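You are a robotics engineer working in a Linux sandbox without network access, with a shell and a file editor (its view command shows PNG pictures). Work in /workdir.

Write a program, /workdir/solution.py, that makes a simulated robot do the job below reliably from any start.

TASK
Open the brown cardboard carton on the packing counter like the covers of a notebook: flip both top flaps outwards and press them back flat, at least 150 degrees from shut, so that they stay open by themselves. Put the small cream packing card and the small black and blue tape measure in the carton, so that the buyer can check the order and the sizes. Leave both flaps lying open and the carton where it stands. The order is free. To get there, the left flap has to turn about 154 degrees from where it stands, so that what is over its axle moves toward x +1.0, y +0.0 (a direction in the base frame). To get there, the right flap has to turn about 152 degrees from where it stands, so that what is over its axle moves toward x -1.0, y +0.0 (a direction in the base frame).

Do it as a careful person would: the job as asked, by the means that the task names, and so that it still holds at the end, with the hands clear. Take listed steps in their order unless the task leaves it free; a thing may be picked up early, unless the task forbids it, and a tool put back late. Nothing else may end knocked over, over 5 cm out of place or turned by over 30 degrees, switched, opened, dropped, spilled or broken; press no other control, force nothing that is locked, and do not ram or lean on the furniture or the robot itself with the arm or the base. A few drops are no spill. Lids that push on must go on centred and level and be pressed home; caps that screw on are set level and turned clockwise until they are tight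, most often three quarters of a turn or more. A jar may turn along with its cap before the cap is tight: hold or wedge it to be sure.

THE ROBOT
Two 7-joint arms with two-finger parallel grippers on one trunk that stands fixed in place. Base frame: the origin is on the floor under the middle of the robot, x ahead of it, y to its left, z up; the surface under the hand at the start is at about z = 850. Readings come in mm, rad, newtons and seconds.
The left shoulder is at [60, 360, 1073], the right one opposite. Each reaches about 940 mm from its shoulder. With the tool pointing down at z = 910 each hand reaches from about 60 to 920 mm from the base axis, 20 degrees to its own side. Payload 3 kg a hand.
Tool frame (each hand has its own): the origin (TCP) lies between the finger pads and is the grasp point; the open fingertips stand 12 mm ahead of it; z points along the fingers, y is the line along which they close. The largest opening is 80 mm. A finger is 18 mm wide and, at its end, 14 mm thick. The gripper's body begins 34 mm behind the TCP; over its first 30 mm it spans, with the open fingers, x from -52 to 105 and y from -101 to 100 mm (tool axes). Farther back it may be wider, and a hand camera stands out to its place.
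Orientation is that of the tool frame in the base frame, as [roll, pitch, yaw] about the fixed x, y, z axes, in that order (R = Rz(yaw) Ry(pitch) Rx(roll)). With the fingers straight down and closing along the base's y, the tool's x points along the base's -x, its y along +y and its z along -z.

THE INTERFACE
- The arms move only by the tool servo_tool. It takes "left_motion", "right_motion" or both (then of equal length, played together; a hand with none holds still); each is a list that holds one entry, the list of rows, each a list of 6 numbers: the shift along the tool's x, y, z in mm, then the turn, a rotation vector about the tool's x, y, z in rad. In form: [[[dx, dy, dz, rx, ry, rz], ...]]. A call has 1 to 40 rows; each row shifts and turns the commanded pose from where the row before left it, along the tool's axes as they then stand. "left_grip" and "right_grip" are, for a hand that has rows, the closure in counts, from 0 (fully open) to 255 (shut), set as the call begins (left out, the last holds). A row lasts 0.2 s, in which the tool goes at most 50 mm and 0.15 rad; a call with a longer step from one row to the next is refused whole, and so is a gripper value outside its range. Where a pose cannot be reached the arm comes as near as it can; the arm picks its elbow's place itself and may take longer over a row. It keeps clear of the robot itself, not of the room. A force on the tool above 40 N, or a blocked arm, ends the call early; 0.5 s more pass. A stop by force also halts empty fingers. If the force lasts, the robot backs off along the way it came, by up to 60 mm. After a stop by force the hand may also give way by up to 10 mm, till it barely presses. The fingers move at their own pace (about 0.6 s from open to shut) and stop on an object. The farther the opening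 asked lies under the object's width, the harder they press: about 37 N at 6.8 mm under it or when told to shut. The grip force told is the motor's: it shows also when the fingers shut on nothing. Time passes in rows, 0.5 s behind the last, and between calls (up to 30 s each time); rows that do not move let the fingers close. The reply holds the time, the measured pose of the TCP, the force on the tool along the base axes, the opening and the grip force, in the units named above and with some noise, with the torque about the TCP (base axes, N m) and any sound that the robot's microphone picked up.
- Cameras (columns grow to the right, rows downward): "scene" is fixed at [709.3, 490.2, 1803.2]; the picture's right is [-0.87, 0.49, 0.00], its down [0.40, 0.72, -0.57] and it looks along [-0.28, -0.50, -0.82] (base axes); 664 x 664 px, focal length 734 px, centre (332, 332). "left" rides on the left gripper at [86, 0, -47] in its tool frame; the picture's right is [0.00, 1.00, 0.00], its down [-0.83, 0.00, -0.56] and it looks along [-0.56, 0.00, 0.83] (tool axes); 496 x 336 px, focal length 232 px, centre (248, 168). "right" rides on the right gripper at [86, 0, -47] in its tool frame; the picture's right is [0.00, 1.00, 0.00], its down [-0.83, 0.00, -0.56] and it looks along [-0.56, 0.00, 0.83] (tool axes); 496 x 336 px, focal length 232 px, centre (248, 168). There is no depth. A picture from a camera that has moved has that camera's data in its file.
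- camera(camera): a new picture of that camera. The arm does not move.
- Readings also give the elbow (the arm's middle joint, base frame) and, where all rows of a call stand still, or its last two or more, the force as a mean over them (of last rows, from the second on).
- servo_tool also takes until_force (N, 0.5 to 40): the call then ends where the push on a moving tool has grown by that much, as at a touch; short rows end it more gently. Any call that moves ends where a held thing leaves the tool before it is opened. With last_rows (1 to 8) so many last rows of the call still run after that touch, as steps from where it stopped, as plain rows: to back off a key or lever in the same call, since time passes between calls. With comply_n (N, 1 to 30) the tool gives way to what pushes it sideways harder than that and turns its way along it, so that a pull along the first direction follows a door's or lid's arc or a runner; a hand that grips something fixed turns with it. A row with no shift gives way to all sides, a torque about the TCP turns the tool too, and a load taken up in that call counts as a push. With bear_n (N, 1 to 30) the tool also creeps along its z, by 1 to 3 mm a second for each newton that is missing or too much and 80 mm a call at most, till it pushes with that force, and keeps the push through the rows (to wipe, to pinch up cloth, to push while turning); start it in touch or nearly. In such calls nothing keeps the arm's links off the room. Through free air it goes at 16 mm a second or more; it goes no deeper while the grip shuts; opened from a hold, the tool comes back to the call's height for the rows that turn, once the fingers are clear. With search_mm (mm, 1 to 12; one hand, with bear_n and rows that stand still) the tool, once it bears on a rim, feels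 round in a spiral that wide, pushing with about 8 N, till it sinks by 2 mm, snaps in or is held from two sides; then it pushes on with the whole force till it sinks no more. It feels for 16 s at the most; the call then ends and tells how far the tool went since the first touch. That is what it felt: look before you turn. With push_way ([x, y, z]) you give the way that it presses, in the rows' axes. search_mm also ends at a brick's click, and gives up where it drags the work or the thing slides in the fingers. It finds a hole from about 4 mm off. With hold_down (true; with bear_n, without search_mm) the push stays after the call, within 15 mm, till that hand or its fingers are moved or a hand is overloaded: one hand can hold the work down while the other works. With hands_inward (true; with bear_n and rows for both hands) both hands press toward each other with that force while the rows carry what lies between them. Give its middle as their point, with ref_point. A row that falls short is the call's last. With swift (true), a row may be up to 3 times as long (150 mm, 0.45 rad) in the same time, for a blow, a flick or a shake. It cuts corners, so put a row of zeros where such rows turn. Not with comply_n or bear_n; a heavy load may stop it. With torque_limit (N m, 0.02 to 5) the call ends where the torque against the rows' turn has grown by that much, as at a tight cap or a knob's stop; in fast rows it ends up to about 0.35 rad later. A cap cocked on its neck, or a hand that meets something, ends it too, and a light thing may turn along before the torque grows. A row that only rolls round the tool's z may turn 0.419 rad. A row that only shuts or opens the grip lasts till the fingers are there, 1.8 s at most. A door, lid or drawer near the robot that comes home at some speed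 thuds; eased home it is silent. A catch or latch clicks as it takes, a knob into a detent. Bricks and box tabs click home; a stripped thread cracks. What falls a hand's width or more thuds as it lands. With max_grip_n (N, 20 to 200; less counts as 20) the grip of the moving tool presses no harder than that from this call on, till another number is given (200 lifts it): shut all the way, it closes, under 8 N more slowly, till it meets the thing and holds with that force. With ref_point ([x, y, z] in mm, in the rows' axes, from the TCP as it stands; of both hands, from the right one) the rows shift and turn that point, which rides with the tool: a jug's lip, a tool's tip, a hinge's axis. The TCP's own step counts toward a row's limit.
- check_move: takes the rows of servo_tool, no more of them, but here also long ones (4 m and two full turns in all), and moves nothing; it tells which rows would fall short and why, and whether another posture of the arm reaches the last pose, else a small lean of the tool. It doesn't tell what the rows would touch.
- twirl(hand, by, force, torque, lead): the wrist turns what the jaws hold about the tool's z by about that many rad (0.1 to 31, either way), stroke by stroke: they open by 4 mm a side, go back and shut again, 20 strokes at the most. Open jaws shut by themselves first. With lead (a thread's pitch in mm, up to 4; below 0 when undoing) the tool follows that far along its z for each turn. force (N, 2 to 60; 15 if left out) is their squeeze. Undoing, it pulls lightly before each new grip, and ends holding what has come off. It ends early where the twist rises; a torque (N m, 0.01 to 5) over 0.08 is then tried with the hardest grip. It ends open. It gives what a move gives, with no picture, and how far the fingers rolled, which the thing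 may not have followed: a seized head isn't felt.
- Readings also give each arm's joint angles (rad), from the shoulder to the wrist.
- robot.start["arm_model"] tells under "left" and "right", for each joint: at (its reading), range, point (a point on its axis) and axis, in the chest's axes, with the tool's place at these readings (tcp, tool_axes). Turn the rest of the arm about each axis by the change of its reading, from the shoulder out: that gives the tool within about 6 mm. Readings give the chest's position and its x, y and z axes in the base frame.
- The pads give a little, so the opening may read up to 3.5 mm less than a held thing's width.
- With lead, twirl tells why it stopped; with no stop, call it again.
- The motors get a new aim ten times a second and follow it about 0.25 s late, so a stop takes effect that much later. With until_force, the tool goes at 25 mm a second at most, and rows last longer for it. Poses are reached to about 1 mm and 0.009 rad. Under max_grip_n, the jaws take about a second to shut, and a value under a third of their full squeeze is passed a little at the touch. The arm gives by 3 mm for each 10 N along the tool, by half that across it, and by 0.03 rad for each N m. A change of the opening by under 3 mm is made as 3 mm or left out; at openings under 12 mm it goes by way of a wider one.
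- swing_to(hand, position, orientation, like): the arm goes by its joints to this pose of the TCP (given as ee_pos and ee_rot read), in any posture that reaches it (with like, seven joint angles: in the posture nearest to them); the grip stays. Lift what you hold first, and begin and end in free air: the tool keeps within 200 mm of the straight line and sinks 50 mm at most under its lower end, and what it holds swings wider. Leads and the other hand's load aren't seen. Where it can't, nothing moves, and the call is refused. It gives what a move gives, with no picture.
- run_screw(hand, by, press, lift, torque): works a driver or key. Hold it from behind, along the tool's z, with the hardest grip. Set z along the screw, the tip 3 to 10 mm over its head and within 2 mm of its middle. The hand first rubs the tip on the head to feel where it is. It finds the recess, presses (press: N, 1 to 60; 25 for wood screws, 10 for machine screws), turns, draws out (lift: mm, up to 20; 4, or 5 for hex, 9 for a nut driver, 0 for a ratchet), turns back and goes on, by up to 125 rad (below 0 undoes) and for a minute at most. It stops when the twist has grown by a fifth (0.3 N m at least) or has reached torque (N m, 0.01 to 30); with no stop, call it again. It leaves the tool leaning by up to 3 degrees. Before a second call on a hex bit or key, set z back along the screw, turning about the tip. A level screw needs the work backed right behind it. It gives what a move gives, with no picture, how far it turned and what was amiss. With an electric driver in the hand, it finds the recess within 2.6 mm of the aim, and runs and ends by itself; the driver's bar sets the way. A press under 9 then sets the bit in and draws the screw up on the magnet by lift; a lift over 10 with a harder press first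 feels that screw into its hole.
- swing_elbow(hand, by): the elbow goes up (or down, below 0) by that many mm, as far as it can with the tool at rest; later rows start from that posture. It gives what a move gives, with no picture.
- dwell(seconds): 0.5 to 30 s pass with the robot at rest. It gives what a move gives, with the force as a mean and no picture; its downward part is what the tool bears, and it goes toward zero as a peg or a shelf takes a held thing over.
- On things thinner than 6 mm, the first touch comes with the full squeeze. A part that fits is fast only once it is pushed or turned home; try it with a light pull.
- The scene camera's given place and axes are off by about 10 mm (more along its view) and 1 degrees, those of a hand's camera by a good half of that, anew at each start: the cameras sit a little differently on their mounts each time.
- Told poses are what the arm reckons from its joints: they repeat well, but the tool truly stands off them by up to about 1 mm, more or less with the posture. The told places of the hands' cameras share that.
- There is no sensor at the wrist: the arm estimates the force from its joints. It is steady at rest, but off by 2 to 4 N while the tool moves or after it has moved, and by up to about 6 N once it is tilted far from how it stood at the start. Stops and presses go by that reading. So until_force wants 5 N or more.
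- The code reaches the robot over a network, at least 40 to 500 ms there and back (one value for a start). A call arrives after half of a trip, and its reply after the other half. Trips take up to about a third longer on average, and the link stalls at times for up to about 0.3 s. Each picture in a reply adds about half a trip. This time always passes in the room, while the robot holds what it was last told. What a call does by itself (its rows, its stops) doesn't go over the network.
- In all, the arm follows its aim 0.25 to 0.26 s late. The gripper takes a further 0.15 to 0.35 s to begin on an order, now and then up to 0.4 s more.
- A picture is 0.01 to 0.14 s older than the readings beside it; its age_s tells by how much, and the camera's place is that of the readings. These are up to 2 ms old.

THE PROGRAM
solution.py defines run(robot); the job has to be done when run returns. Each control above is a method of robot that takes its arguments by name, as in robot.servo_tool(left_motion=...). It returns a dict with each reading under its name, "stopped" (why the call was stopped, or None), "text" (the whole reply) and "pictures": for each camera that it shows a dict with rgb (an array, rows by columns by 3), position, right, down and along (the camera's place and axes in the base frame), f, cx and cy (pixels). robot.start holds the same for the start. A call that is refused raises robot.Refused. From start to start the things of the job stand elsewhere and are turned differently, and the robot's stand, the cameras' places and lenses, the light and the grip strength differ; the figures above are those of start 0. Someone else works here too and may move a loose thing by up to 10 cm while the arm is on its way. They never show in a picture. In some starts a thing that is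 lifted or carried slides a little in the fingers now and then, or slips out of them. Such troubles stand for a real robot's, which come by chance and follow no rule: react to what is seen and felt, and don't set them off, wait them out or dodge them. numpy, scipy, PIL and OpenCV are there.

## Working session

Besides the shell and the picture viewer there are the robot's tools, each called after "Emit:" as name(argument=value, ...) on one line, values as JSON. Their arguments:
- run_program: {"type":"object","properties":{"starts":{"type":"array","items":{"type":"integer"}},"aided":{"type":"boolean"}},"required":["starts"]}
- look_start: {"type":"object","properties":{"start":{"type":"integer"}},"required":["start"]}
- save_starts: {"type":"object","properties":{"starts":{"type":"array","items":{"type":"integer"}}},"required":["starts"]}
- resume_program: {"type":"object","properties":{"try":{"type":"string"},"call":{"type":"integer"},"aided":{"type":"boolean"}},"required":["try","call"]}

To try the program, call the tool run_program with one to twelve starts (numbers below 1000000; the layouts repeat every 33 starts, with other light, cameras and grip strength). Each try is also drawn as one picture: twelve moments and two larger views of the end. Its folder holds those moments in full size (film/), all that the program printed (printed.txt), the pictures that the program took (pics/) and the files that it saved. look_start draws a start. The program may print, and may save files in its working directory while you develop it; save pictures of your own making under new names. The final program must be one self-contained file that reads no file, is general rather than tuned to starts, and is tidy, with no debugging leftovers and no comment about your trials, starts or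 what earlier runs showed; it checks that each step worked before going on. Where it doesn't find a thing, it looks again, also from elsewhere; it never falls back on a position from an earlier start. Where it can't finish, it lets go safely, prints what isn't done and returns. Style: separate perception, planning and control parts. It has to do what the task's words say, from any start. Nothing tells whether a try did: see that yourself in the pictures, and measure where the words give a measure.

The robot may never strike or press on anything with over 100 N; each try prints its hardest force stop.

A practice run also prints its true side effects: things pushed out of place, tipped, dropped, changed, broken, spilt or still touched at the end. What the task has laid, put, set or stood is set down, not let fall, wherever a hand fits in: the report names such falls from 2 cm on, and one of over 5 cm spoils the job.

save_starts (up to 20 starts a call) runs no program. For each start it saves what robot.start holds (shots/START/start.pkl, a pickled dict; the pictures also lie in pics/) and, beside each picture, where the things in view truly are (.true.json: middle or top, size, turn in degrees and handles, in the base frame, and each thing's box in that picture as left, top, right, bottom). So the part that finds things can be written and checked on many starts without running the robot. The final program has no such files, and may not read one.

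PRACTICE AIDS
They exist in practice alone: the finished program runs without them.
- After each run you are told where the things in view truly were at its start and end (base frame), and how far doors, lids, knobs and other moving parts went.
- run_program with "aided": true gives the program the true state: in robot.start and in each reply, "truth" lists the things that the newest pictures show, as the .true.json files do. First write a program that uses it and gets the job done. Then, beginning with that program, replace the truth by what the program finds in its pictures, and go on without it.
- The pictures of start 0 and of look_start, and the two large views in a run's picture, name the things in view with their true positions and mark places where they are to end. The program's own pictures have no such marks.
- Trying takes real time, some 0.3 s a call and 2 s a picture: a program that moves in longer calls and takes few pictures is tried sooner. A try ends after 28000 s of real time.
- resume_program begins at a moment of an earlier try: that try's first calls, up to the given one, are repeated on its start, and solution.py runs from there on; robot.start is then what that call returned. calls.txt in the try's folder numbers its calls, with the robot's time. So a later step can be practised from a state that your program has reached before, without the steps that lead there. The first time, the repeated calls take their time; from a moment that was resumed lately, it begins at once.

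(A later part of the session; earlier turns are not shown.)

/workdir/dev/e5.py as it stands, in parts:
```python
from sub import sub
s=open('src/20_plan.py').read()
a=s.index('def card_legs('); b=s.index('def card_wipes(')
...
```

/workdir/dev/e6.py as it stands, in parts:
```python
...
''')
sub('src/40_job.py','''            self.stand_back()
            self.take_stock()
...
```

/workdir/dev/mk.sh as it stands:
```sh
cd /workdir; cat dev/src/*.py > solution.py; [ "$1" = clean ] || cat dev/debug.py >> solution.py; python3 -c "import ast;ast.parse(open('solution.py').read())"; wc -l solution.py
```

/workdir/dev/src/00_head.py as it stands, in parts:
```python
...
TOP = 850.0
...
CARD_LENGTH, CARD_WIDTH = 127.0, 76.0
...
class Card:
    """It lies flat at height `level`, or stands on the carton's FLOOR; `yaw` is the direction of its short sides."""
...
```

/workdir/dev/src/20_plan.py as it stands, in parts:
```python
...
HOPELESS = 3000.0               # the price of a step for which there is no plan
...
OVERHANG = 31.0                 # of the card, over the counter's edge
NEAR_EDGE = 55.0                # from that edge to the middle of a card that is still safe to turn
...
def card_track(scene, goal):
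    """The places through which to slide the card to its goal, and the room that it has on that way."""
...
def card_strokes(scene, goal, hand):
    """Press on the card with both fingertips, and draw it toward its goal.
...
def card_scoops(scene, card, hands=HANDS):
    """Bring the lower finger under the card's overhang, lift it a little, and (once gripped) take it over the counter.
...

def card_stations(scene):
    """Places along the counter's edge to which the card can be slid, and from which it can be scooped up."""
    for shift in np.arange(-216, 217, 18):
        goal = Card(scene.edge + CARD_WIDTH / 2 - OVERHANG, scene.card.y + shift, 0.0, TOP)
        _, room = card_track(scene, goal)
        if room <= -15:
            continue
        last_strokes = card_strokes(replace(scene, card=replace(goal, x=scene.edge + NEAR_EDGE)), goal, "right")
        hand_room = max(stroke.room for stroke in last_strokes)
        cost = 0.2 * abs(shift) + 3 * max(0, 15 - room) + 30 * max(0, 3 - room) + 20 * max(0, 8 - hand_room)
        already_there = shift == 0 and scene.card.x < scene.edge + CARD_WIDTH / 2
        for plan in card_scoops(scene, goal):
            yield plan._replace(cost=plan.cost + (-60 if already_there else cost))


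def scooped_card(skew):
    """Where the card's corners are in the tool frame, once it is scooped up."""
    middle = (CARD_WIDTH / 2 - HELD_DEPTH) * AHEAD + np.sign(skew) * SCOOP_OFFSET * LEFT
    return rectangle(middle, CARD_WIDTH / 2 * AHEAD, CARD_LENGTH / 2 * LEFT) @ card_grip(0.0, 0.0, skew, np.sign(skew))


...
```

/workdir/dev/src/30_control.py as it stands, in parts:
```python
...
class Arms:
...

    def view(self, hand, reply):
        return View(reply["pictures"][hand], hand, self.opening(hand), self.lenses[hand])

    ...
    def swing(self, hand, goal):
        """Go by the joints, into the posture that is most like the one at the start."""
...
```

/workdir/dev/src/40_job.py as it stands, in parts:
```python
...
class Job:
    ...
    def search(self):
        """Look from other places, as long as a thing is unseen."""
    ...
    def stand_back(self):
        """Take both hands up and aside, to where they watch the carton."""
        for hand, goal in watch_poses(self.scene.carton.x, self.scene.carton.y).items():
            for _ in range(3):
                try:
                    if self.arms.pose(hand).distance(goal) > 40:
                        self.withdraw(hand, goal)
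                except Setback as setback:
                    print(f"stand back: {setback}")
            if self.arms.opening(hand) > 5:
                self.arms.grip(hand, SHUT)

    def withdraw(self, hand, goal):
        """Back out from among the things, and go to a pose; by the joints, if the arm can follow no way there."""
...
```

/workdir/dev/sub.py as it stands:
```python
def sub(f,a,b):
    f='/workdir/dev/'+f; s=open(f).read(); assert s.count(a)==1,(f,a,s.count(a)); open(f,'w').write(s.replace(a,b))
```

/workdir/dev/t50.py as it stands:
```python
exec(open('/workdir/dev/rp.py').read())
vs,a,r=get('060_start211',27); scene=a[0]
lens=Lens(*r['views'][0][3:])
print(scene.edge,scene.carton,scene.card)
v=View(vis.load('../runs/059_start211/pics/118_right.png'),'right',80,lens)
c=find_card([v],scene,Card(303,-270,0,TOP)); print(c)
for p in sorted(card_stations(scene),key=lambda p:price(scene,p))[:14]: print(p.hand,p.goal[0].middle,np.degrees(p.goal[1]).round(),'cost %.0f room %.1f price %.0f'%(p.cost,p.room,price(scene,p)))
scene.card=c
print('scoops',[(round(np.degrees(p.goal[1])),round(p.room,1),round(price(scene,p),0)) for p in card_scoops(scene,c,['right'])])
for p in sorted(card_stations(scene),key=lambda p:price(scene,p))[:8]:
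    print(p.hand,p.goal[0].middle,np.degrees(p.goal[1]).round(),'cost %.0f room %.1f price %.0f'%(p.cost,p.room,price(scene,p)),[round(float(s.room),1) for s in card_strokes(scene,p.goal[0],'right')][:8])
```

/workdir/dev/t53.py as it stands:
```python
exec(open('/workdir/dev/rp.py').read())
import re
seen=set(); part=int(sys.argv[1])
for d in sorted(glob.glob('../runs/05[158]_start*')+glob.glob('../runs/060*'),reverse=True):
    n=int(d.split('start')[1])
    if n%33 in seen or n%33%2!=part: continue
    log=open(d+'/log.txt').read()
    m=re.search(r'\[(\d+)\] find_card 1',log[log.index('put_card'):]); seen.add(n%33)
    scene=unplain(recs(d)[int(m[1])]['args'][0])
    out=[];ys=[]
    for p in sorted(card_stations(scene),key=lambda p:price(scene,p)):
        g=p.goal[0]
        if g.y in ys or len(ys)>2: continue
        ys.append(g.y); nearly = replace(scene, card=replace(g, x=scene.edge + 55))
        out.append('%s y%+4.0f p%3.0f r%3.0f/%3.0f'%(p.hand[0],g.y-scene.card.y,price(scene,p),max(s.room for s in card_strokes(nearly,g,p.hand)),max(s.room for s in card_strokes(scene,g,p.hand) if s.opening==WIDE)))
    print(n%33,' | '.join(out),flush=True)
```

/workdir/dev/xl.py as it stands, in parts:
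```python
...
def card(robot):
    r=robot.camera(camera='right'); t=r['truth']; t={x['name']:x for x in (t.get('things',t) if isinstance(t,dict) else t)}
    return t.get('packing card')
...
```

```bash
cd /workdir/dev; cat > e1.py <<'EOF'
from sub import sub
f='src/20_plan.py'
s=open('/workdir/dev/'+f).read()
a=s.index('def card_stations(scene):'); b=s.index('def scooped_card(skew):')
sub(f,s[a:b],'''def slide_cost(scene, goal):
    """The cost of little room on the way to a goal: for the card, and for the hand in its first and last stroke."""
    _, room = card_track(scene, goal)
    if room < -15 or not any(stroke.room > 0 for stroke in card_strokes(scene, goal, "right")):
        return HOPELESS
    nearly_there = replace(scene, card=replace(goal, x=scene.edge + NEAR_EDGE))
    hand_room = max(stroke.room for stroke in card_strokes(nearly_there, goal, "right"))
    return 3 * max(0, 15 - room) + 30 * max(0, 3 - room) + 20 * max(0, 8 - hand_room)


def card_stations(scene):
    """Places along the counter's edge to which the card can be slid, and from which it can be scooped up."""
    for shift in np.arange(-216, 217, 18):
        goal = Card(scene.edge + CARD_WIDTH / 2 - OVERHANG, scene.card.y + shift, 0.0, TOP)
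        already_there = shift == 0 and scene.card.x < scene.edge + CARD_WIDTH / 2
        cost = -60 if already_there else 0.2 * abs(shift) + slide_cost(scene, goal)
        for plan in card_scoops(scene, goal) if cost < HOPELESS else ():
            yield plan._replace(cost=plan.cost + cost)


''')
EOF
python3 e1.py; python3 t53.py 0 > /tmp/a3.txt & python3 t53.py 1 > /tmp/b3.txt; wait; diff <(cat /tmp/a2.txt /tmp/b2.txt | sort -n) <(cat /tmp/a3.txt /tmp/b3.txt | sort -n); time python3 t50.py | tail -8; cd ..; sh dev/mk.sh
```

```text
right [ 302.3 -475.7  850.5] 46.0 cost 94 room 6.3 price 135 [-1.8, -1.8, -1.8, -1.8, -0.8, -9.9, -4.1, -1.5]
right [ 302.3 -457.7  850.5] 46.0 cost 83 room 6.3 price 146 [-1.8, -1.8, -1.8, -1.8, -0.8, -9.9, -4.1, -1.5]
right [ 302.3 -475.7  850.5] 46.0 cost 112 room 6.3 price 153 [-1.8, -1.8, -1.8, -1.8, -0.8, -9.9, -4.1, -1.5]
right [ 302.3 -475.7  850.5] 40.0 cost 94 room 9.9 price 157 [-1.8, -1.8, -1.8, -1.8, -0.8, -9.9, -4.1, -1.5]
right [ 302.3 -439.7  850.5] 46.0 cost 71 room 6.3 price 159 [-1.8, -1.8, -1.8, -1.8, -0.8, -9.9, -4.1, -1.5]
right [ 302.3 -457.7  850.5] 40.0 cost 83 room 12.8 price 162 [-1.8, -1.8, -1.8, -1.8, -0.8, -9.9, -4.1, -1.5]
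right [ 302.3 -457.7  850.5] 46.0 cost 101 room 6.3 price 164 [-1.8, -1.8, -1.8, -1.8, -0.8, -9.9, -4.1, -1.5]
right [ 302.3 -493.7  850.5] 46.0 cost 116 room 5.8 price 165 [-1.8, -1.8, -1.8, -1.8, -0.8, -9.9, -4.1, -1.5]
2068 solution.py
real	0m11.183s
user	0m11.288s
sys	0m0.092s
```

```bash
cd /workdir; python3 - <<'EOF'
import glob,re
seen=set()
rows=[]
for d in sorted(glob.glob('runs/05[158]_start*')+glob.glob('runs/060*'),reverse=True):
    n=int(d.split('start')[1]); L=open(d+'/log.txt').read().split('\n')
    i=max([i for i,l in enumerate(L) if 'held seen' in l],default=None)
    if i is None: continue
    q=[l for l in L[:i] if re.match(r'\s+#\d+ +[\d.]+ r',l)][-1].split('q [')[1].split(']')[0].split()
    rest=L[i:]; j=[k for k,l in enumerate(rest) if 'plan' in l][0]
    bef=[l for l in rest if 'card before' in l]; out=[l for l in rest if 'card out' in l]
    z=lambda l: float(l.split(',')[2].split(']')[0])
    q2=[l for l in rest if re.match(r'\s+#\d+ +[\d.]+ r',l)][0].split('q [')[1].split(']')[0].split()
    rows.append((n%33,n,'show q',q[:2],'place q',q2[:2],'checks',j-1,re.search(r'cost \d+ room \d+',rest[j])[0],bef and z(bef[0]),out and z(out[0])))
for r in sorted(rows): print(*r)
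EOF
```

```text
0 165 show q ['0.5', '0.1'] place q ['0.5', '0.6'] checks 0 cost 185 room 7 903.0 890.0
1 166 show q ['0.6', '0.2'] place q ['0.5', '-0.2'] checks 0 cost 142 room 6 907.0 888.0
2 2 show q ['1.', '0.1'] place q ['0.9', '0.3'] checks 0 cost 121 room 7 903.0 892.0
3 3 show q ['0.9', '0.2'] place q ['0.7', '0.7'] checks 0 cost 117 room 7 903.0 888.0
4 4 show q ['1.2', '0.1'] place q ['1.2', '0.3'] checks 0 cost 131 room 5 904.0 888.0
5 5 show q ['2.3', '-0.6'] place q ['2.2', '-0.5'] checks 4 cost 209 room 7 904.0 890.0
5 203 show q ['2.3', '-0.8'] place q ['2.9', '-1.'] checks 4 cost 206 room 12 910.0 885.0
6 6 show q ['0.6', '0.3'] place q ['0.7', '0.7'] checks 0 cost 214 room 8 903.0 890.0
7 7 show q ['0.4', '0.3'] place q ['0.3', '-0.1'] checks 0 cost 132 room 6 906.0 889.0
8 8 show q ['0.5', '0.'] place q ['0.7', '-0.3'] checks 0 cost 150 room 9 909.0 889.0
9 9 show q ['1.', '0.2'] place q ['0.8', '0.5'] checks 0 cost 188 room 7 905.0 890.0
10 10 show q ['0.6', '0.2'] place q ['0.5', '0.7'] checks 0 cost 141 room 8 908.0 888.0
11 110 show q ['0.6', '0.2'] place q ['0.5', '-0.2'] checks 0 cost 142 room 7 903.0 888.0
11 143 show q ['0.5', '0.2'] place q ['0.5', '-0.2'] checks 0 cost 142 room 7 902.0 888.0
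12 12 show q ['1.', '0.3'] place q ['1.', '-0.'] checks 0 cost 146 room 11 906.0 888.0
13 112 show q ['0.8', '0.1'] place q ['0.7', '0.6'] checks 0 cost 121 room 8 902.0 888.0
13 211 show q ['1.', '0.1'] place q ['0.8', '0.7'] checks 0 cost 113 room 7 904.0 888.0
14 113 show q ['0.7', '0.3'] place q ['0.6', '0.4'] checks 1 cost 190 room 8 900.0 890.0
15 147 show q ['0.5', '-0.3'] place q ['-0.9', '-0.7'] checks 1 cost 175 room 8 907.0 889.0
16 115 show q ['0.5', '0.2'] place q ['0.5', '-0.2'] checks 0 cost 142 room 6 905.0 889.0
17 17 show q ['0.3', '0.2'] place q ['0.7', '0.7'] checks 0 cost 161 room 8 902.0 890.0
18 117 show q ['0.5', '0.1'] place q ['0.5', '0.4'] checks 0 cost 155 room 9 909.0 892.0
19 118 show q ['0.6', '0.4'] place q ['0.5', '0.8'] checks 0 cost 189 room 7 902.0 890.0
20 119 show q ['0.8', '0.1'] place q ['0.7', '-0.1'] checks 0 cost 138 room 8 906.0 892.0
21 120 show q ['0.6', '0.2'] place q ['0.3', '-0.'] checks 0 cost 138 room 8 904.0 892.0
22 121 show q ['0.5', '0.4'] place q ['0.1', '0.1'] checks 0 cost 134 room 8 906.0 888.0
22 154 show q ['0.5', '0.4'] place q ['0.1', '0.1'] checks 0 cost 144 room 9 906.0 889.0
23 122 show q ['0.6', '0.4'] place q ['0.8', '0.1'] checks 0 cost 150 room 9 907.0 888.0
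23 155 show q ['0.5', '0.4'] place q ['0.7', '0.1'] checks 0 cost 146 room 6 903.0 888.0
24 123 show q ['0.5', '0.3'] place q ['0.3', '-0.1'] checks 0 cost 140 room 5 904.0 889.0
25 157 show q ['0.3', '0.3'] place q ['0.4', '0.8'] checks 0 cost 216 room 6 900.0 890.0
26 125 show q ['0.7', '-0.'] place q ['0.9', '-0.3'] checks 0 cost 154 room 8 907.0 888.0
27 159 show q ['0.7', '0.2'] place q ['0.6', '0.5'] checks 0 cost 121 room 11 905.0 892.0
28 160 show q ['0.6', '0.4'] place q ['0.5', '0.8'] checks 0 cost 199 room 11 906.0 890.0
29 161 show q ['0.8', '-0.2'] place q ['0.7', '-0.1'] checks 0 cost 133 room 7 903.0 888.0
30 162 show q ['0.6', '-0.'] place q ['0.5', '0.3'] checks 0 cost 130 room 6 904.0 888.0
31 31 show q ['0.4', '0.3'] place q ['0.5', '0.1'] checks 0 cost 111 room 15 901.0 886.0
32 164 show q ['0.3', '-0.1'] place q ['0.1', '-0.'] checks 0 cost 127 room 8 906.0 888.0
```

```bash
cd /workdir; for r in 060_start203 058_start143; do echo $r; grep -E '^ +#[0-9]+ +[0-9.]+ r|^[a-z]' runs/$r/log.txt | sed -E 's/F \[.*\] w [0-9.]+//' | cut -c1-110 | awk 'NR%2==0 || /^[a-z]/' | tail -32; done
```

```text
060_start203
open_flap 1
      #17  54.3 r 26 [ 568.9   21.1 1082.3]  q [ 0.7  0.1 -0.1  2.2  0.   0.4 -3.1] ez 1384.0 
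      #21  58.8 r 3 [572.1  22.7 995.3]  q [ 0.8  0.2 -0.1  2.1  0.1  0.5 -3.2] ez 1363.0 
      #23  63.3 r 4 [582.3  31.4 960.8]  q [ 0.8  0.3 -0.1  2.1  0.1  0.4 -3.2] ez 1348.2 
      #25  69.9 r 3 [727.3 137.7 971.8]  q [ 0.7  0.8 -0.   1.5  0.1  0.1 -3.2] ez 1243.0 
      #28  78.5 r 26 [ 499.5 -264.8 1293.9]  q [ 1.1 -0.4 -0.7  1.8 -0.2  1.7 -0.5] ez 1387.0 
take_stock
open_flap -1
take_stock
put_tape
take_stock
put_card
      #72 177.0 r 1 [ 482.4 -369.5  969.5]  q [ 0.9  0.1 -0.9  2.2  0.1  1.4 -0.1] ez 1380.1 
      #74 180.6 r 4 [ 483.2 -369.5  869.3]  q [ 0.8  0.4 -0.8  2.3  0.3  1.2 -0.2] ez 1345.1 
      #77 188.3 r 19 [ 375.5 -441.7  865.6]  q [ 0.8  0.1 -1.   2.6 -0.1  1.  -0.2] ez 1385.0 
      #81 193.0 r 1 [ 389.2 -429.7  969.5]  q [ 0.8 -0.3 -0.9  2.5 -0.3  1.4  0.1] ez 1390.0 
      #85 197.4 r 4 [ 389.4 -430.8  884. ]  q [ 0.8  0.  -1.   2.6 -0.1  1.1 -0.1] ez 1386.9 
      #88 202.1 r 6 [ 388.6 -429.8  865.7]  q [ 0.8  0.1 -1.   2.6  0.   1.  -0.2] ez 1383.1 
      #90 205.8 r 5 [ 374.8 -442.   968.5]  q [ 0.7 -0.3 -0.9  2.5 -0.3  1.4  0.1] ez 1387.1 
      #95 218.2 r 14 [ 350.4 -465.9  869.3]  q [ 0.5 -0.9 -1.8  3.   0.2  0.4 -0.2] ez 1243.1 
      #97 222.7 r 3 [ 350.4 -465.4  890. ]  q [ 0.5 -0.9 -1.7  3.   0.2  0.4 -0.1] ez 1250.2 
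      #100 227.5 r 5 [ 450.5 -466.4  967.3]  q [ 0.7 -1.  -1.5  2.9  0.4  0.4  0.1] ez 1255.2 
      #110 245.6 r 18 [ 659.7 -105.1 1055.8]  q [ 2.9 -1.  -1.8  1.1 -0.9  1.9  0.2] ez 1214.8 
      #112 253.8 r 3 [ 659.  -103.4  946.3]  q [ 2.8 -1.2 -1.8  1.3 -0.9  1.8  0.2] ez 1178.9 
      #118 266.0 r 14 [ 492.4 -267.8 1293.8]  q [ 1.9 -1.  -0.9  1.7 -0.7  2.  -0. ] ez 1288.1 
take_stock
058_start143
open_flap 1
      #17  44.0 r 14 [ 469.8  -17.4 1083.7]  q [ 0.7  0.   0.2  2.  -0.5  1.3 -1.1] ez 1385.3 
      #21  47.7 r 3 [469.5 -18.5 995.7]  q [ 0.6  0.1  0.2  2.1 -0.4  1.  -1.1] ez 1380.0 
      #23  51.5 r 3 [477.9 -30.3 961. ]  q [ 0.6  0.1  0.2  2.2 -0.5  0.9 -1.1] ez 1375.1 
      #25  57.9 r 3 [ 570.5 -183.4  971.3]  q [ 0.5  0.2  0.   2.2 -1.   1.  -0.9] ez 1372.9 
      #28  63.8 r 15 [ 483.7 -272.6 1294.9]  q [ 0.4 -0.3 -0.2  1.8  0.   1.7 -0.7] ez 1398.0 
take_stock
put_tape
take_stock
open_flap -1
take_stock
put_tape
take_stock
put_card
      #95 207.2 r 1 [ 484.  -369.3  966.4]  q [ 0.2 -0.2 -0.2  2.6 -0.1  0.7  0. ] ez 1399.1 
      #97 210.5 r 4 [ 484.  -369.4  866.4]  q [ 0.2  0.  -0.2  2.7  0.   0.4 -0. ] ez 1385.0 
      #100 217.9 r 19 [ 376.8 -442.1  862.8]  q [ 0.  -0.2 -0.3  3.  -0.2  0.4 -0.1] ez 1398.0 
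      #104 223.7 r 10 [ 404.4 -423.   968.6]  q [ 0.1 -0.1 -0.2  2.5 -0.1  1.3 -0.1] ez 1397.0 
      #108 227.5 r 4 [ 404.  -422.5  884.6]  q [ 0.1  0.  -0.2  2.5 -0.1  1.1 -0.1] ez 1384.9 
      #111 231.9 r 6 [ 403.9 -422.8  865.6]  q [ 0.1  0.1 -0.2  2.5 -0.1  1.  -0.1] ez 1380.1 
      #113 235.8 r 5 [ 374.1 -442.8  968. ]  q [ 0.  -0.2 -0.2  2.5 -0.1  1.3 -0.1] ez 1399.1 
      #119 240.1 r 1 [ 379.4 -440.   969. ]  q [ 0.  -0.2 -0.2  2.5 -0.1  1.3 -0.1] ez 1399.0 
      #121 243.2 r 3 [ 380.5 -439.7  869.8]  q [ 0.   0.  -0.2  2.6 -0.1  1.  -0.1] ez 1386.1 
      #124 247.1 r 2 [ 376.5 -441.7  865.6]  q [ 0.   0.  -0.2  2.6 -0.1  1.  -0.1] ez 1385.9 
      #128 254.6 r 18 [ 314.4 -498.2  940.1]  q [-0.2 -0.3 -0.9  2.9  0.9  1.2 -0.6] ez 1390.1 
      #131 262.3 r 5 [ 347.6 -467.6  890.4]  q [-0.1 -0.  -0.8  2.9  1.2  1.2 -0.8] ez 1390.0 
      #133 265.8 r 2 [ 354.1 -468.3  905. ]  q [-0.1 -0.1 -0.8  2.9  1.2  1.2 -0.7] ez 1392.8 
      #137 276.7 r 28 [ 551.5   51.3 1059. ]  q [ 0.5  0.2  0.   2.1  1.5  0.9 -0.1] ez 1368.9 
      #142 287.9 r 8 [444.9 -73.  941.1]  q [0.5 0.  0.  2.4 0.8 0.8 0.9] ez 1388.0 
      #144 293.2 r 7 [ 444.7  -74.1 1040.4]  q [ 0.4 -0.2  0.   2.4  0.7  1.   1.1] ez 1398.0 
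      #150 303.4 r 3 [ 483.7 -273.7 1293.4]  q [ 0.5 -0.3 -0.3  1.8 -0.   1.7 -0.7] ez 1396.9 
take_stock
```

```bash
cd /workdir; python3 - <<'EOF'
import glob,re
import numpy as np
np.set_printoptions(precision=1,suppress=True,linewidth=200)
Q={'l':[],'r':[]}
for d in sorted(glob.glob('runs/05[158]_start*')+glob.glob('runs/060*'),reverse=True):
    n=int(d.split('start')[1]); last={}; prev={}
    for l in open(d+'/log.txt'):
        m=re.match(r'\s+#\d+ +[\d.]+ ([lr]).* q \[(.*?)\] ez ([\d.]+)',l)
        if m: last[m[1]]=np.array(m[2].split()+[m[3]],float)
        if l.startswith('take_stock'):
            for h,q in last.items():
                if h not in prev or np.abs(prev[h]-q)[:7].max()>0.15: Q[h].append((n,q))
            prev=dict(last)
for h in 'lr':
    A=np.array([q for n,q in Q[h]]); print(h,len(A)); print(np.percentile(A,[0,5,50,95,100],axis=0))
    for n,q in Q[h]:
        if abs(q[2])>0.65: print('  ',n%33,n,q)
EOF
```

```text
l 53
[[  -2.3   -0.9   -0.8    0.5   -0.5    1.5   -1.5 1132.1]
 [  -0.8   -0.7   -0.2    1.7   -0.2    1.5   -1.3 1362. ]
 [   0.    -0.3    0.     1.8    0.1    1.7   -0.9 1398. ]
 [   0.3   -0.2    0.5    2.1    0.2    1.8   -0.7 1399.4]
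 [   1.3    1.1    2.5    2.1    0.3    2.     0.5 1400. ]]
   0 165 [   1.3   -0.9   -0.8    1.9   -0.5    2.    -0.4 1306.1]
   28 160 [  -1.3   -0.3    0.8    1.7    0.3    1.8   -1.5 1390.1]
   19 118 [   1.    -0.5   -0.8    1.8   -0.3    1.6   -0.8 1381. ]
   31 31 [  -2.3    0.7    2.5    1.9   -0.4    1.9   -0.7 1350. ]
r 72
[[  -0.9   -1.    -0.9    0.4   -0.7   -0.6   -1.4 1238.8]
 [  -0.1   -0.6   -0.7    1.1   -0.2    1.5   -0.9 1267.8]
 [   0.5   -0.3   -0.2    1.8    0.     1.7   -0.6 1396. ]
 [   1.1    0.6    0.4    2.1    0.4    2.     0.2 1399.1]
 [   1.9    0.8    0.5    2.1    2.9    2.1    0.5 1399.2]]
   13 211 [   1.1   -0.4   -0.7    1.8   -0.2    1.7   -0.6 1385.9]
   5 203 [   1.1   -0.4   -0.7    1.8   -0.2    1.7   -0.5 1387. ]
   5 203 [   1.9   -1.    -0.9    1.7   -0.7    2.    -0.  1288.1]
   5 5 [   1.1   -0.4   -0.7    1.8   -0.2    1.7   -0.5 1389. ]
   4 4 [   1.2   -0.6   -0.7    1.9   -0.3    1.7   -0.3 1372. ]
   12 12 [   1.1   -0.4   -0.8    1.8   -0.3    1.6   -0.7 1384.9]
```

```bash
cd /workdir/dev; cat > e1.py <<'EOF'
from sub import sub
sub('src/40_job.py','''                        self.withdraw(hand, goal)
                except''','''                        self.withdraw(hand, goal)
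                    elif self.arms.wound_up(hand):
                        self.arms.swing(hand, goal)
                except''')
sub('src/30_control.py','''    def view(self, hand, reply):
''','''    def wound_up(self, hand):
        """Whether the shoulder's joints have turned against each other, which takes the first one near its end."""
        return abs(self.state[hand + "_joint angles"][2]) > 0.6

    def view(self, hand, reply):
''')
EOF
python3 e1.py; cd ..; sh dev/mk.sh
```

```text
2074 solution.py
```

Emit:
run_program(starts=[203,31,160,165,211,12], aided=true)

```text
start 203: the program ran to its end; ended at 280 s after 122 calls; force stops 0; side effects: none; picture: runs/062_start203/film.png
truly, at the start (base frame, mm): left flap middle [632.0, 68.0, 952.0], turned to 10.8 degrees (shut 0.0, open 170.0); right flap middle [532.0, -6.0, 954.0], turned to 12.9 degrees (shut 0.0, open 170.0); packing card middle [460.0, -370.0, 850.0], turned -90.0 degrees; unsealed red-marked Brivenn t-shirt carton middle [582.0, 31.0, 895.0], turned -144.0 degrees; tape measure middle [637.0, 382.0, 883.0], turned 116.0 degrees; lid middle [850.0, 150.0, 1060.0], turned -90.0 degrees; rubber stamp middle [630.0, -280.0, 889.0], turned -90.0 degrees; iron plug middle [935.0, 490.0, 1050.0], turned -90.0 degrees; water bottle middle [850.0, 150.0, 956.0], turned -90.0 degrees; bagged t-shirt middle [582.0, 28.0, 917.0]; tumbler middle [850.0, 270.0, 896.0], turned -90.0 degrees; pen pot middle [860.0, 410.0, 899.0], turned -90.0 degrees; bagged t-shirt middle [581.0, 31.0, 892.0]
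truly, at the end (base frame, mm): left flap middle [722.0, 133.0, 951.0], turned to 169.4 degrees (shut 0.0, open 170.0); right flap middle [440.0, -74.0, 955.0], turned to 165.6 degrees (shut 0.0, open 170.0); packing card middle [662.0, -115.0, 888.0], turned 36.0 degrees; unsealed red-marked Brivenn t-shirt carton middle [580.0, 30.0, 895.0], turned -144.0 degrees; tape measure middle [483.0, 160.0, 887.0], turned 35.0 degrees; rubber stamp middle [630.0, -280.0, 889.0], turned -90.0 degrees
truly, parts that move: left flap turns from 0 (shut) to 170 (open) degrees: 10.8 at the start, 10.8 to 169.4 on the way, 169.4 at the end; right flap turns from 0 (shut) to 170 (open) degrees: 12.9 at the start, 0.2 to 165.6 on the way, 165.6 at the end; cash box key turns from 0 (shut) to 90 (open) degrees: 0 at the start, 0 to 0 on the way, 0 at the end; cash box lid turns from 0 (shut) to 105 (open) degrees: -0 at the start, -0 to -0 on the way, -0 at the end; top packing counter drawer slides from 0 (shut) to 488 (open) mm: 0 at the start, 0 to 0 on the way, 0 at the end; iron heat dial turns from 0 (shut) to 270 (open) degrees: 0 at the start, 0 to 0 on the way, 0 at the end
Done.

start 31: the program ran to its end; ended at 273 s after 153 calls; force stops 0; side effects: none; picture: runs/062_start31/film.png
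truly, at the start (base frame, mm): left flap middle [539.0, 109.0, 952.0], turned to 10.8 degrees (shut 0.0, open 170.0); right flap middle [457.0, 202.0, 954.0], turned to 12.9 degrees (shut 0.0, open 170.0); packing card middle [410.0, -270.0, 850.0], turned -90.0 degrees; unsealed red-marked Brivenn t-shirt carton middle [498.0, 155.0, 895.0], turned 131.0 degrees; tape measure middle [475.0, 489.0, 883.0], turned -156.0 degrees; lid middle [800.0, 250.0, 1060.0], turned -90.0 degrees; bagged t-shirt middle [495.0, 155.0, 917.0]; rubber stamp middle [580.0, -180.0, 889.0], turned -90.0 degrees; bagged t-shirt middle [498.0, 156.0, 892.0]; iron plug middle [885.0, 590.0, 1050.0], turned -90.0 degrees; bagged t-shirt middle [501.0, 157.0, 867.0]; water bottle middle [800.0, 250.0, 956.0], turned -90.0 degrees
truly, at the end (base frame, mm): left flap middle [612.0, 22.0, 953.0], turned to 167.4 degrees (shut 0.0, open 170.0); right flap middle [385.0, 287.0, 956.0], turned to 164.6 degrees (shut 0.0, open 170.0); packing card middle [368.0, 52.0, 888.0], turned -50.0 degrees; unsealed red-marked Brivenn t-shirt carton middle [498.0, 155.0, 895.0], turned 131.0 degrees; tape measure middle [622.0, 262.0, 887.0], turned 130.0 degrees
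truly, parts that move: left flap turns from 0 (shut) to 170 (open) degrees: 10.8 at the start, 10.8 to 167.4 on the way, 167.4 at the end; right flap turns from 0 (shut) to 170 (open) degrees: 12.9 at the start, 0.7 to 164.6 on the way, 164.6 at the end; cash box key turns from 0 (shut) to 90 (open) degrees: 0 at the start, 0 to 0 on the way, 0 at the end; cash box lid turns from 0 (shut) to 105 (open) degrees: -0 at the start, -0 to -0 on the way, -0 at the end; top packing counter drawer slides from 0 (shut) to 488 (open) mm: 0 at the start, 0 to 0 on the way, 0 at the end; iron heat dial turns from 0 (shut) to 270 (open) degrees: 0 at the start, 0 to 0 on the way, 0 at the end
Done.

start 160: the program ran to its end; ended at 275 s after 143 calls; force stops 0; side effects: none; picture: runs/062_start160/film.png
truly, at the start (base frame, mm): left flap middle [631.0, 235.0, 952.0], turned to 10.8 degrees (shut 0.0, open 170.0); right flap middle [535.0, 155.0, 954.0], turned to 12.9 degrees (shut 0.0, open 170.0); packing card middle [460.0, -270.0, 850.0], turned -90.0 degrees; unsealed red-marked Brivenn t-shirt carton middle [583.0, 195.0, 895.0], turned -140.0 degrees; tape measure middle [453.0, 482.0, 883.0], turned -164.0 degrees; bagged t-shirt middle [583.0, 192.0, 917.0]; bagged t-shirt middle [582.0, 195.0, 892.0]; bagged t-shirt middle [581.0, 198.0, 867.0]; handkerchief middle [529.0, 732.0, 863.0], its own corners [[704.0, 548.0, 865.0], [708.0, 884.0, 862.0], [373.0, 902.0, 864.0], [369.0, 565.0, 863.0]], 100% lying open; tabletop ironing board middle [530.0, 730.0, 856.0], turned 90.0 degrees; rubber stamp middle [630.0, -180.0, 889.0], turned -90.0 degrees
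truly, at the end (base frame, mm): left flap middle [716.0, 307.0, 952.0], turned to 169.0 degrees (shut 0.0, open 170.0); right flap middle [448.0, 83.0, 955.0], turned to 165.9 degrees (shut 0.0, open 170.0); packing card middle [486.0, 308.0, 890.0], turned 40.0 degrees; unsealed red-marked Brivenn t-shirt carton middle [582.0, 195.0, 895.0], turned -140.0 degrees; tape measure middle [685.0, 70.0, 887.0], turned -139.0 degrees; rubber stamp middle [630.0, -180.0, 889.0], turned -90.0 degrees
truly, parts that move: left flap turns from 0 (shut) to 170 (open) degrees: 10.8 at the start, 10.8 to 169 on the way, 169 at the end; right flap turns from 0 (shut) to 170 (open) degrees: 12.9 at the start, 2.4 to 165.9 on the way, 165.9 at the end; cash box key turns from 0 (shut) to 90 (open) degrees: 0 at the start, 0 to 0 on the way, 0 at the end; cash box lid turns from 0 (shut) to 105 (open) degrees: -0 at the start, -0 to -0 on the way, -0 at the end; top packing counter drawer slides from 0 (shut) to 488 (open) mm: 0 at the start, 0 to 0 on the way, 0 at the end
Done.

start 165: the program ran to its end; ended at 243 s after 132 calls; force stops 0; side effects: none; picture: runs/062_start165/film.png
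truly, at the start (base frame, mm): left flap middle [582.0, 100.0, 952.0], turned to 10.8 degrees (shut 0.0, open 170.0); right flap middle [458.0, 100.0, 954.0], turned to 12.9 degrees (shut 0.0, open 170.0); packing card middle [410.0, -320.0, 850.0], turned -90.0 degrees; unsealed red-marked Brivenn t-shirt carton middle [520.0, 100.0, 895.0], turned -180.0 degrees; tape measure middle [413.0, 384.0, 883.0], turned -16.0 degrees; lid middle [800.0, 200.0, 1060.0], turned -90.0 degrees; bagged t-shirt middle [518.0, 98.0, 917.0]; bagged t-shirt middle [519.0, 101.0, 892.0]; water bottle middle [800.0, 200.0, 956.0], turned -90.0 degrees; tumbler middle [800.0, 320.0, 896.0], turned -90.0 degrees; rubber stamp middle [580.0, -230.0, 889.0], turned -90.0 degrees; pen pot middle [810.0, 460.0, 899.0], turned -90.0 degrees
truly, at the end (base frame, mm): left flap middle [692.0, 100.0, 952.0], turned to 168.8 degrees (shut 0.0, open 170.0); right flap middle [342.0, 100.0, 956.0], turned to 165.1 degrees (shut 0.0, open 170.0); packing card middle [510.0, -65.0, 888.0], turned 0.0 degrees; unsealed red-marked Brivenn t-shirt carton middle [517.0, 100.0, 895.0], turned 180.0 degrees; tape measure middle [517.0, 263.0, 887.0], turned 0.0 degrees; rubber stamp middle [580.0, -230.0, 889.0], turned -90.0 degrees
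truly, parts that move: left flap turns from 0 (shut) to 170 (open) degrees: 10.8 at the start, 10.8 to 168.8 on the way, 168.8 at the end; right flap turns from 0 (shut) to 170 (open) degrees: 12.9 at the start, -0 to 165.1 on the way, 165.1 at the end; cash box key turns from 0 (shut) to 90 (open) degrees: 0 at the start, 0 to 0 on the way, 0 at the end; cash box lid turns from 0 (shut) to 105 (open) degrees: -0 at the start, -0 to -0 on the way, -0 at the end; top packing counter drawer slides from 0 (shut) to 488 (open) mm: 0 at the start, 0 to 0 on the way, 0 at the end
Done.

start 211: the program ran to its end; ended at 271 s after 139 calls; force stops 0; side effects: none; picture: runs/062_start211/film.png
truly, at the start (base frame, mm): left flap middle [639.0, 33.0, 952.0], turned to 10.8 degrees (shut 0.0, open 170.0); right flap middle [518.0, 4.0, 954.0], turned to 12.9 degrees (shut 0.0, open 170.0); packing card middle [410.0, -370.0, 850.0], turned -90.0 degrees; unsealed red-marked Brivenn t-shirt carton middle [579.0, 18.0, 895.0], turned -167.0 degrees; tape measure middle [409.0, 377.0, 883.0], turned -135.0 degrees; bagged t-shirt middle [578.0, 16.0, 917.0]; lid middle [800.0, 150.0, 1060.0], turned -90.0 degrees; rubber stamp middle [580.0, -280.0, 889.0], turned -90.0 degrees; bagged t-shirt middle [578.0, 19.0, 892.0]; bagged t-shirt middle [579.0, 21.0, 867.0]
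truly, at the end (base frame, mm): left flap middle [746.0, 57.0, 952.0], turned to 169.0 degrees (shut 0.0, open 170.0); right flap middle [405.0, -23.0, 955.0], turned to 165.5 degrees (shut 0.0, open 170.0); packing card middle [615.0, -132.0, 892.0], turned 13.0 degrees; unsealed red-marked Brivenn t-shirt carton middle [575.0, 17.0, 895.0], turned -167.0 degrees; tape measure middle [537.0, 174.0, 887.0], turned -170.0 degrees; rubber stamp middle [580.0, -280.0, 889.0], turned -90.0 degrees; lid middle [826.0, 152.0, 1060.0], turned -90.0 degrees
truly, parts that move: left flap turns from 0 (shut) to 170 (open) degrees: 10.8 at the start, 10.8 to 169 on the way, 169 at the end; right flap turns from 0 (shut) to 170 (open) degrees: 12.9 at the start, -0 to 165.5 on the way, 165.5 at the end; cash box key turns from 0 (shut) to 90 (open) degrees: 0 at the start, 0 to 0 on the way, 0 at the end; cash box lid turns from 0 (shut) to 105 (open) degrees: -0 at the start, -0 to -0 on the way, -0 at the end; top packing counter drawer slides from 0 (shut) to 488 (open) mm: 0 at the start, 0 to 0 on the way, 0 at the end
Done.

start 12: the program ran to its end; ended at 288 s after 156 calls; force stops 0; side effects: none; picture: runs/062_start12/film.png
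truly, at the start (base frame, mm): left flap middle [684.0, -97.0, 952.0], turned to 10.8 degrees (shut 0.0, open 170.0); right flap middle [642.0, 20.0, 954.0], turned to 12.9 degrees (shut 0.0, open 170.0); packing card middle [560.0, -470.0, 850.0], turned -90.0 degrees; unsealed red-marked Brivenn t-shirt carton middle [663.0, -39.0, 895.0], turned 110.0 degrees; tape measure middle [706.0, 213.0, 883.0], turned 3.0 degrees; bagged t-shirt middle [660.0, -38.0, 917.0]
truly, at the end (base frame, mm): left flap middle [723.0, -202.0, 953.0], turned to 167.7 degrees (shut 0.0, open 170.0); right flap middle [602.0, 126.0, 956.0], turned to 165.2 degrees (shut 0.0, open 170.0); packing card middle [512.0, -105.0, 888.0], turned -70.0 degrees; unsealed red-marked Brivenn t-shirt carton middle [663.0, -38.0, 895.0], turned 110.0 degrees; tape measure middle [815.0, 19.0, 887.0], turned 112.0 degrees
truly, parts that move: left flap turns from 0 (shut) to 170 (open) degrees: 10.8 at the start, 10.8 to 167.7 on the way, 167.7 at the end; right flap turns from 0 (shut) to 170 (open) degrees: 12.9 at the start, 0.9 to 165.2 on the way, 165.2 at the end; top packing counter drawer slides from 0 (shut) to 488 (open) mm: 0 at the start, 0 to 0 on the way, 0 at the end; cash box key turns from 0 (shut) to 90 (open) degrees: 0 at the start, 0 to 0 on the way, 0 at the end; cash box lid turns from 0 (shut) to 105 (open) degrees: -0 at the start, -0 to -0 on the way, -0 at the end; iron heat dial turns from 0 (shut) to 270 (open) degrees: 0 at the start, 0 to 0 on the way, 0 at the end
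Done.
```

```bash
cd /workdir; for r in runs/062_start*; do echo $r $(grep -c swing_to $r/calls.txt); grep -E ' [lr] 0 \[' -B1 $r/log.txt | sed -E 's/F \[.*\] w [0-9.]+//' | cut -c1-120; grep -E 'card before|card out' $r/log.txt | tr '\n' ' '; echo; done; sh dev/mk.sh clean; awk 'length>120' solution.py | wc -l; cp solution.py dev/old/solution_063.py
```

```text
runs/062_start12 0
    card before [522.0, -94.0, 907.0] 85 [856.0, 957.0]     card out [512.0, -105.0, 888.0] 64 [854.0, 922.0] 
runs/062_start160 4
      #82 192.2 l 30 [ 496.6  489.3 1295.2]  q [-1.3 -0.4  0.8  1.7  0.3  1.8 -1.5] ez 1390.0 
      #83 196.0 l 0 [ 497.8  491.5 1294.7]  q [ 0.6 -0.3 -0.7  1.7 -0.2  1.7 -1.1] ez 1391.9 
      #84 196.8 l 0 [ 497.8  491.5 1294.7]  q [ 0.6 -0.3 -0.7  1.7 -0.2  1.7 -1.1] ez 1391.9 
--
      #133 265.9 l 6 [ 496.8  491.9 1294.4]  q [ 0.6 -0.3 -0.7  1.7 -0.1  1.7 -1.1] ez 1393.0 
      #134 266.6 l 0 [ 497.   491.9 1294.3]  q [ 0.6 -0.3 -0.7  1.7 -0.1  1.7 -1.1] ez 1393.0 
      #135 267.4 l 0 [ 496.9  491.9 1294.3]  q [ 0.6 -0.3 -0.7  1.7 -0.1  1.7 -1.1] ez 1393.0 
    card before [482.0, 317.0, 902.0] 85 [856.0, 947.0]     card out [486.0, 308.0, 890.0] 72 [854.0, 926.0] 
runs/062_start165 0
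    card before [517.0, -52.0, 906.0] 85 [856.0, 957.0]     card out [510.0, -65.0, 888.0] 64 [854.0, 922.0] 
runs/062_start203 2
      #28  81.1 r 26 [ 499.5 -265.7 1294.4]  q [ 1.2 -0.4 -0.8  1.8 -0.2  1.7 -0.5] ez 1385.0 
      #29  83.1 r 0 [ 499.7 -264.7 1294.5]  q [ 0.7 -0.3 -0.5  1.8 -0.1  1.7 -0.7] ez 1397.1 
--
      #115 272.2 r 14 [ 495.3 -265.6 1294.7]  q [ 2.2  0.5 -2.3  1.8  0.4  1.8 -1.1] ez 1376.9 
      #116 276.6 r 0 [ 495.7 -267.5 1294.5]  q [ 0.8 -0.3 -0.5  1.8 -0.1  1.7 -0.6] ez 1395.9 
    card before [647.0, -110.0, 906.0] 85 [854.0, 958.0]     card out [662.0, -115.0, 888.0] 64 [854.0, 923.0] 
runs/062_start211 1
      #132 267.9 r 14 [ 489.9 -280.3 1294.5]  q [ 1.  -0.4 -0.6  1.8 -0.1  1.7 -0.6] ez 1389.9 
      #133 268.7 r 0 [ 490.3 -279.8 1294.5]  q [ 0.9 -0.4 -0.6  1.8 -0.1  1.7 -0.6] ez 1391.1 
    card before [609.0, -131.0, 905.0] 85 [857.0, 953.0]     card out [615.0, -132.0, 892.0] 81 [854.0, 929.0] 
runs/062_start31 0
    card before [382.0, 56.0, 906.0] 85 [857.0, 956.0]     card out [368.0, 52.0, 888.0] 64 [854.0, 923.0] 
1981 solution.py
0
```

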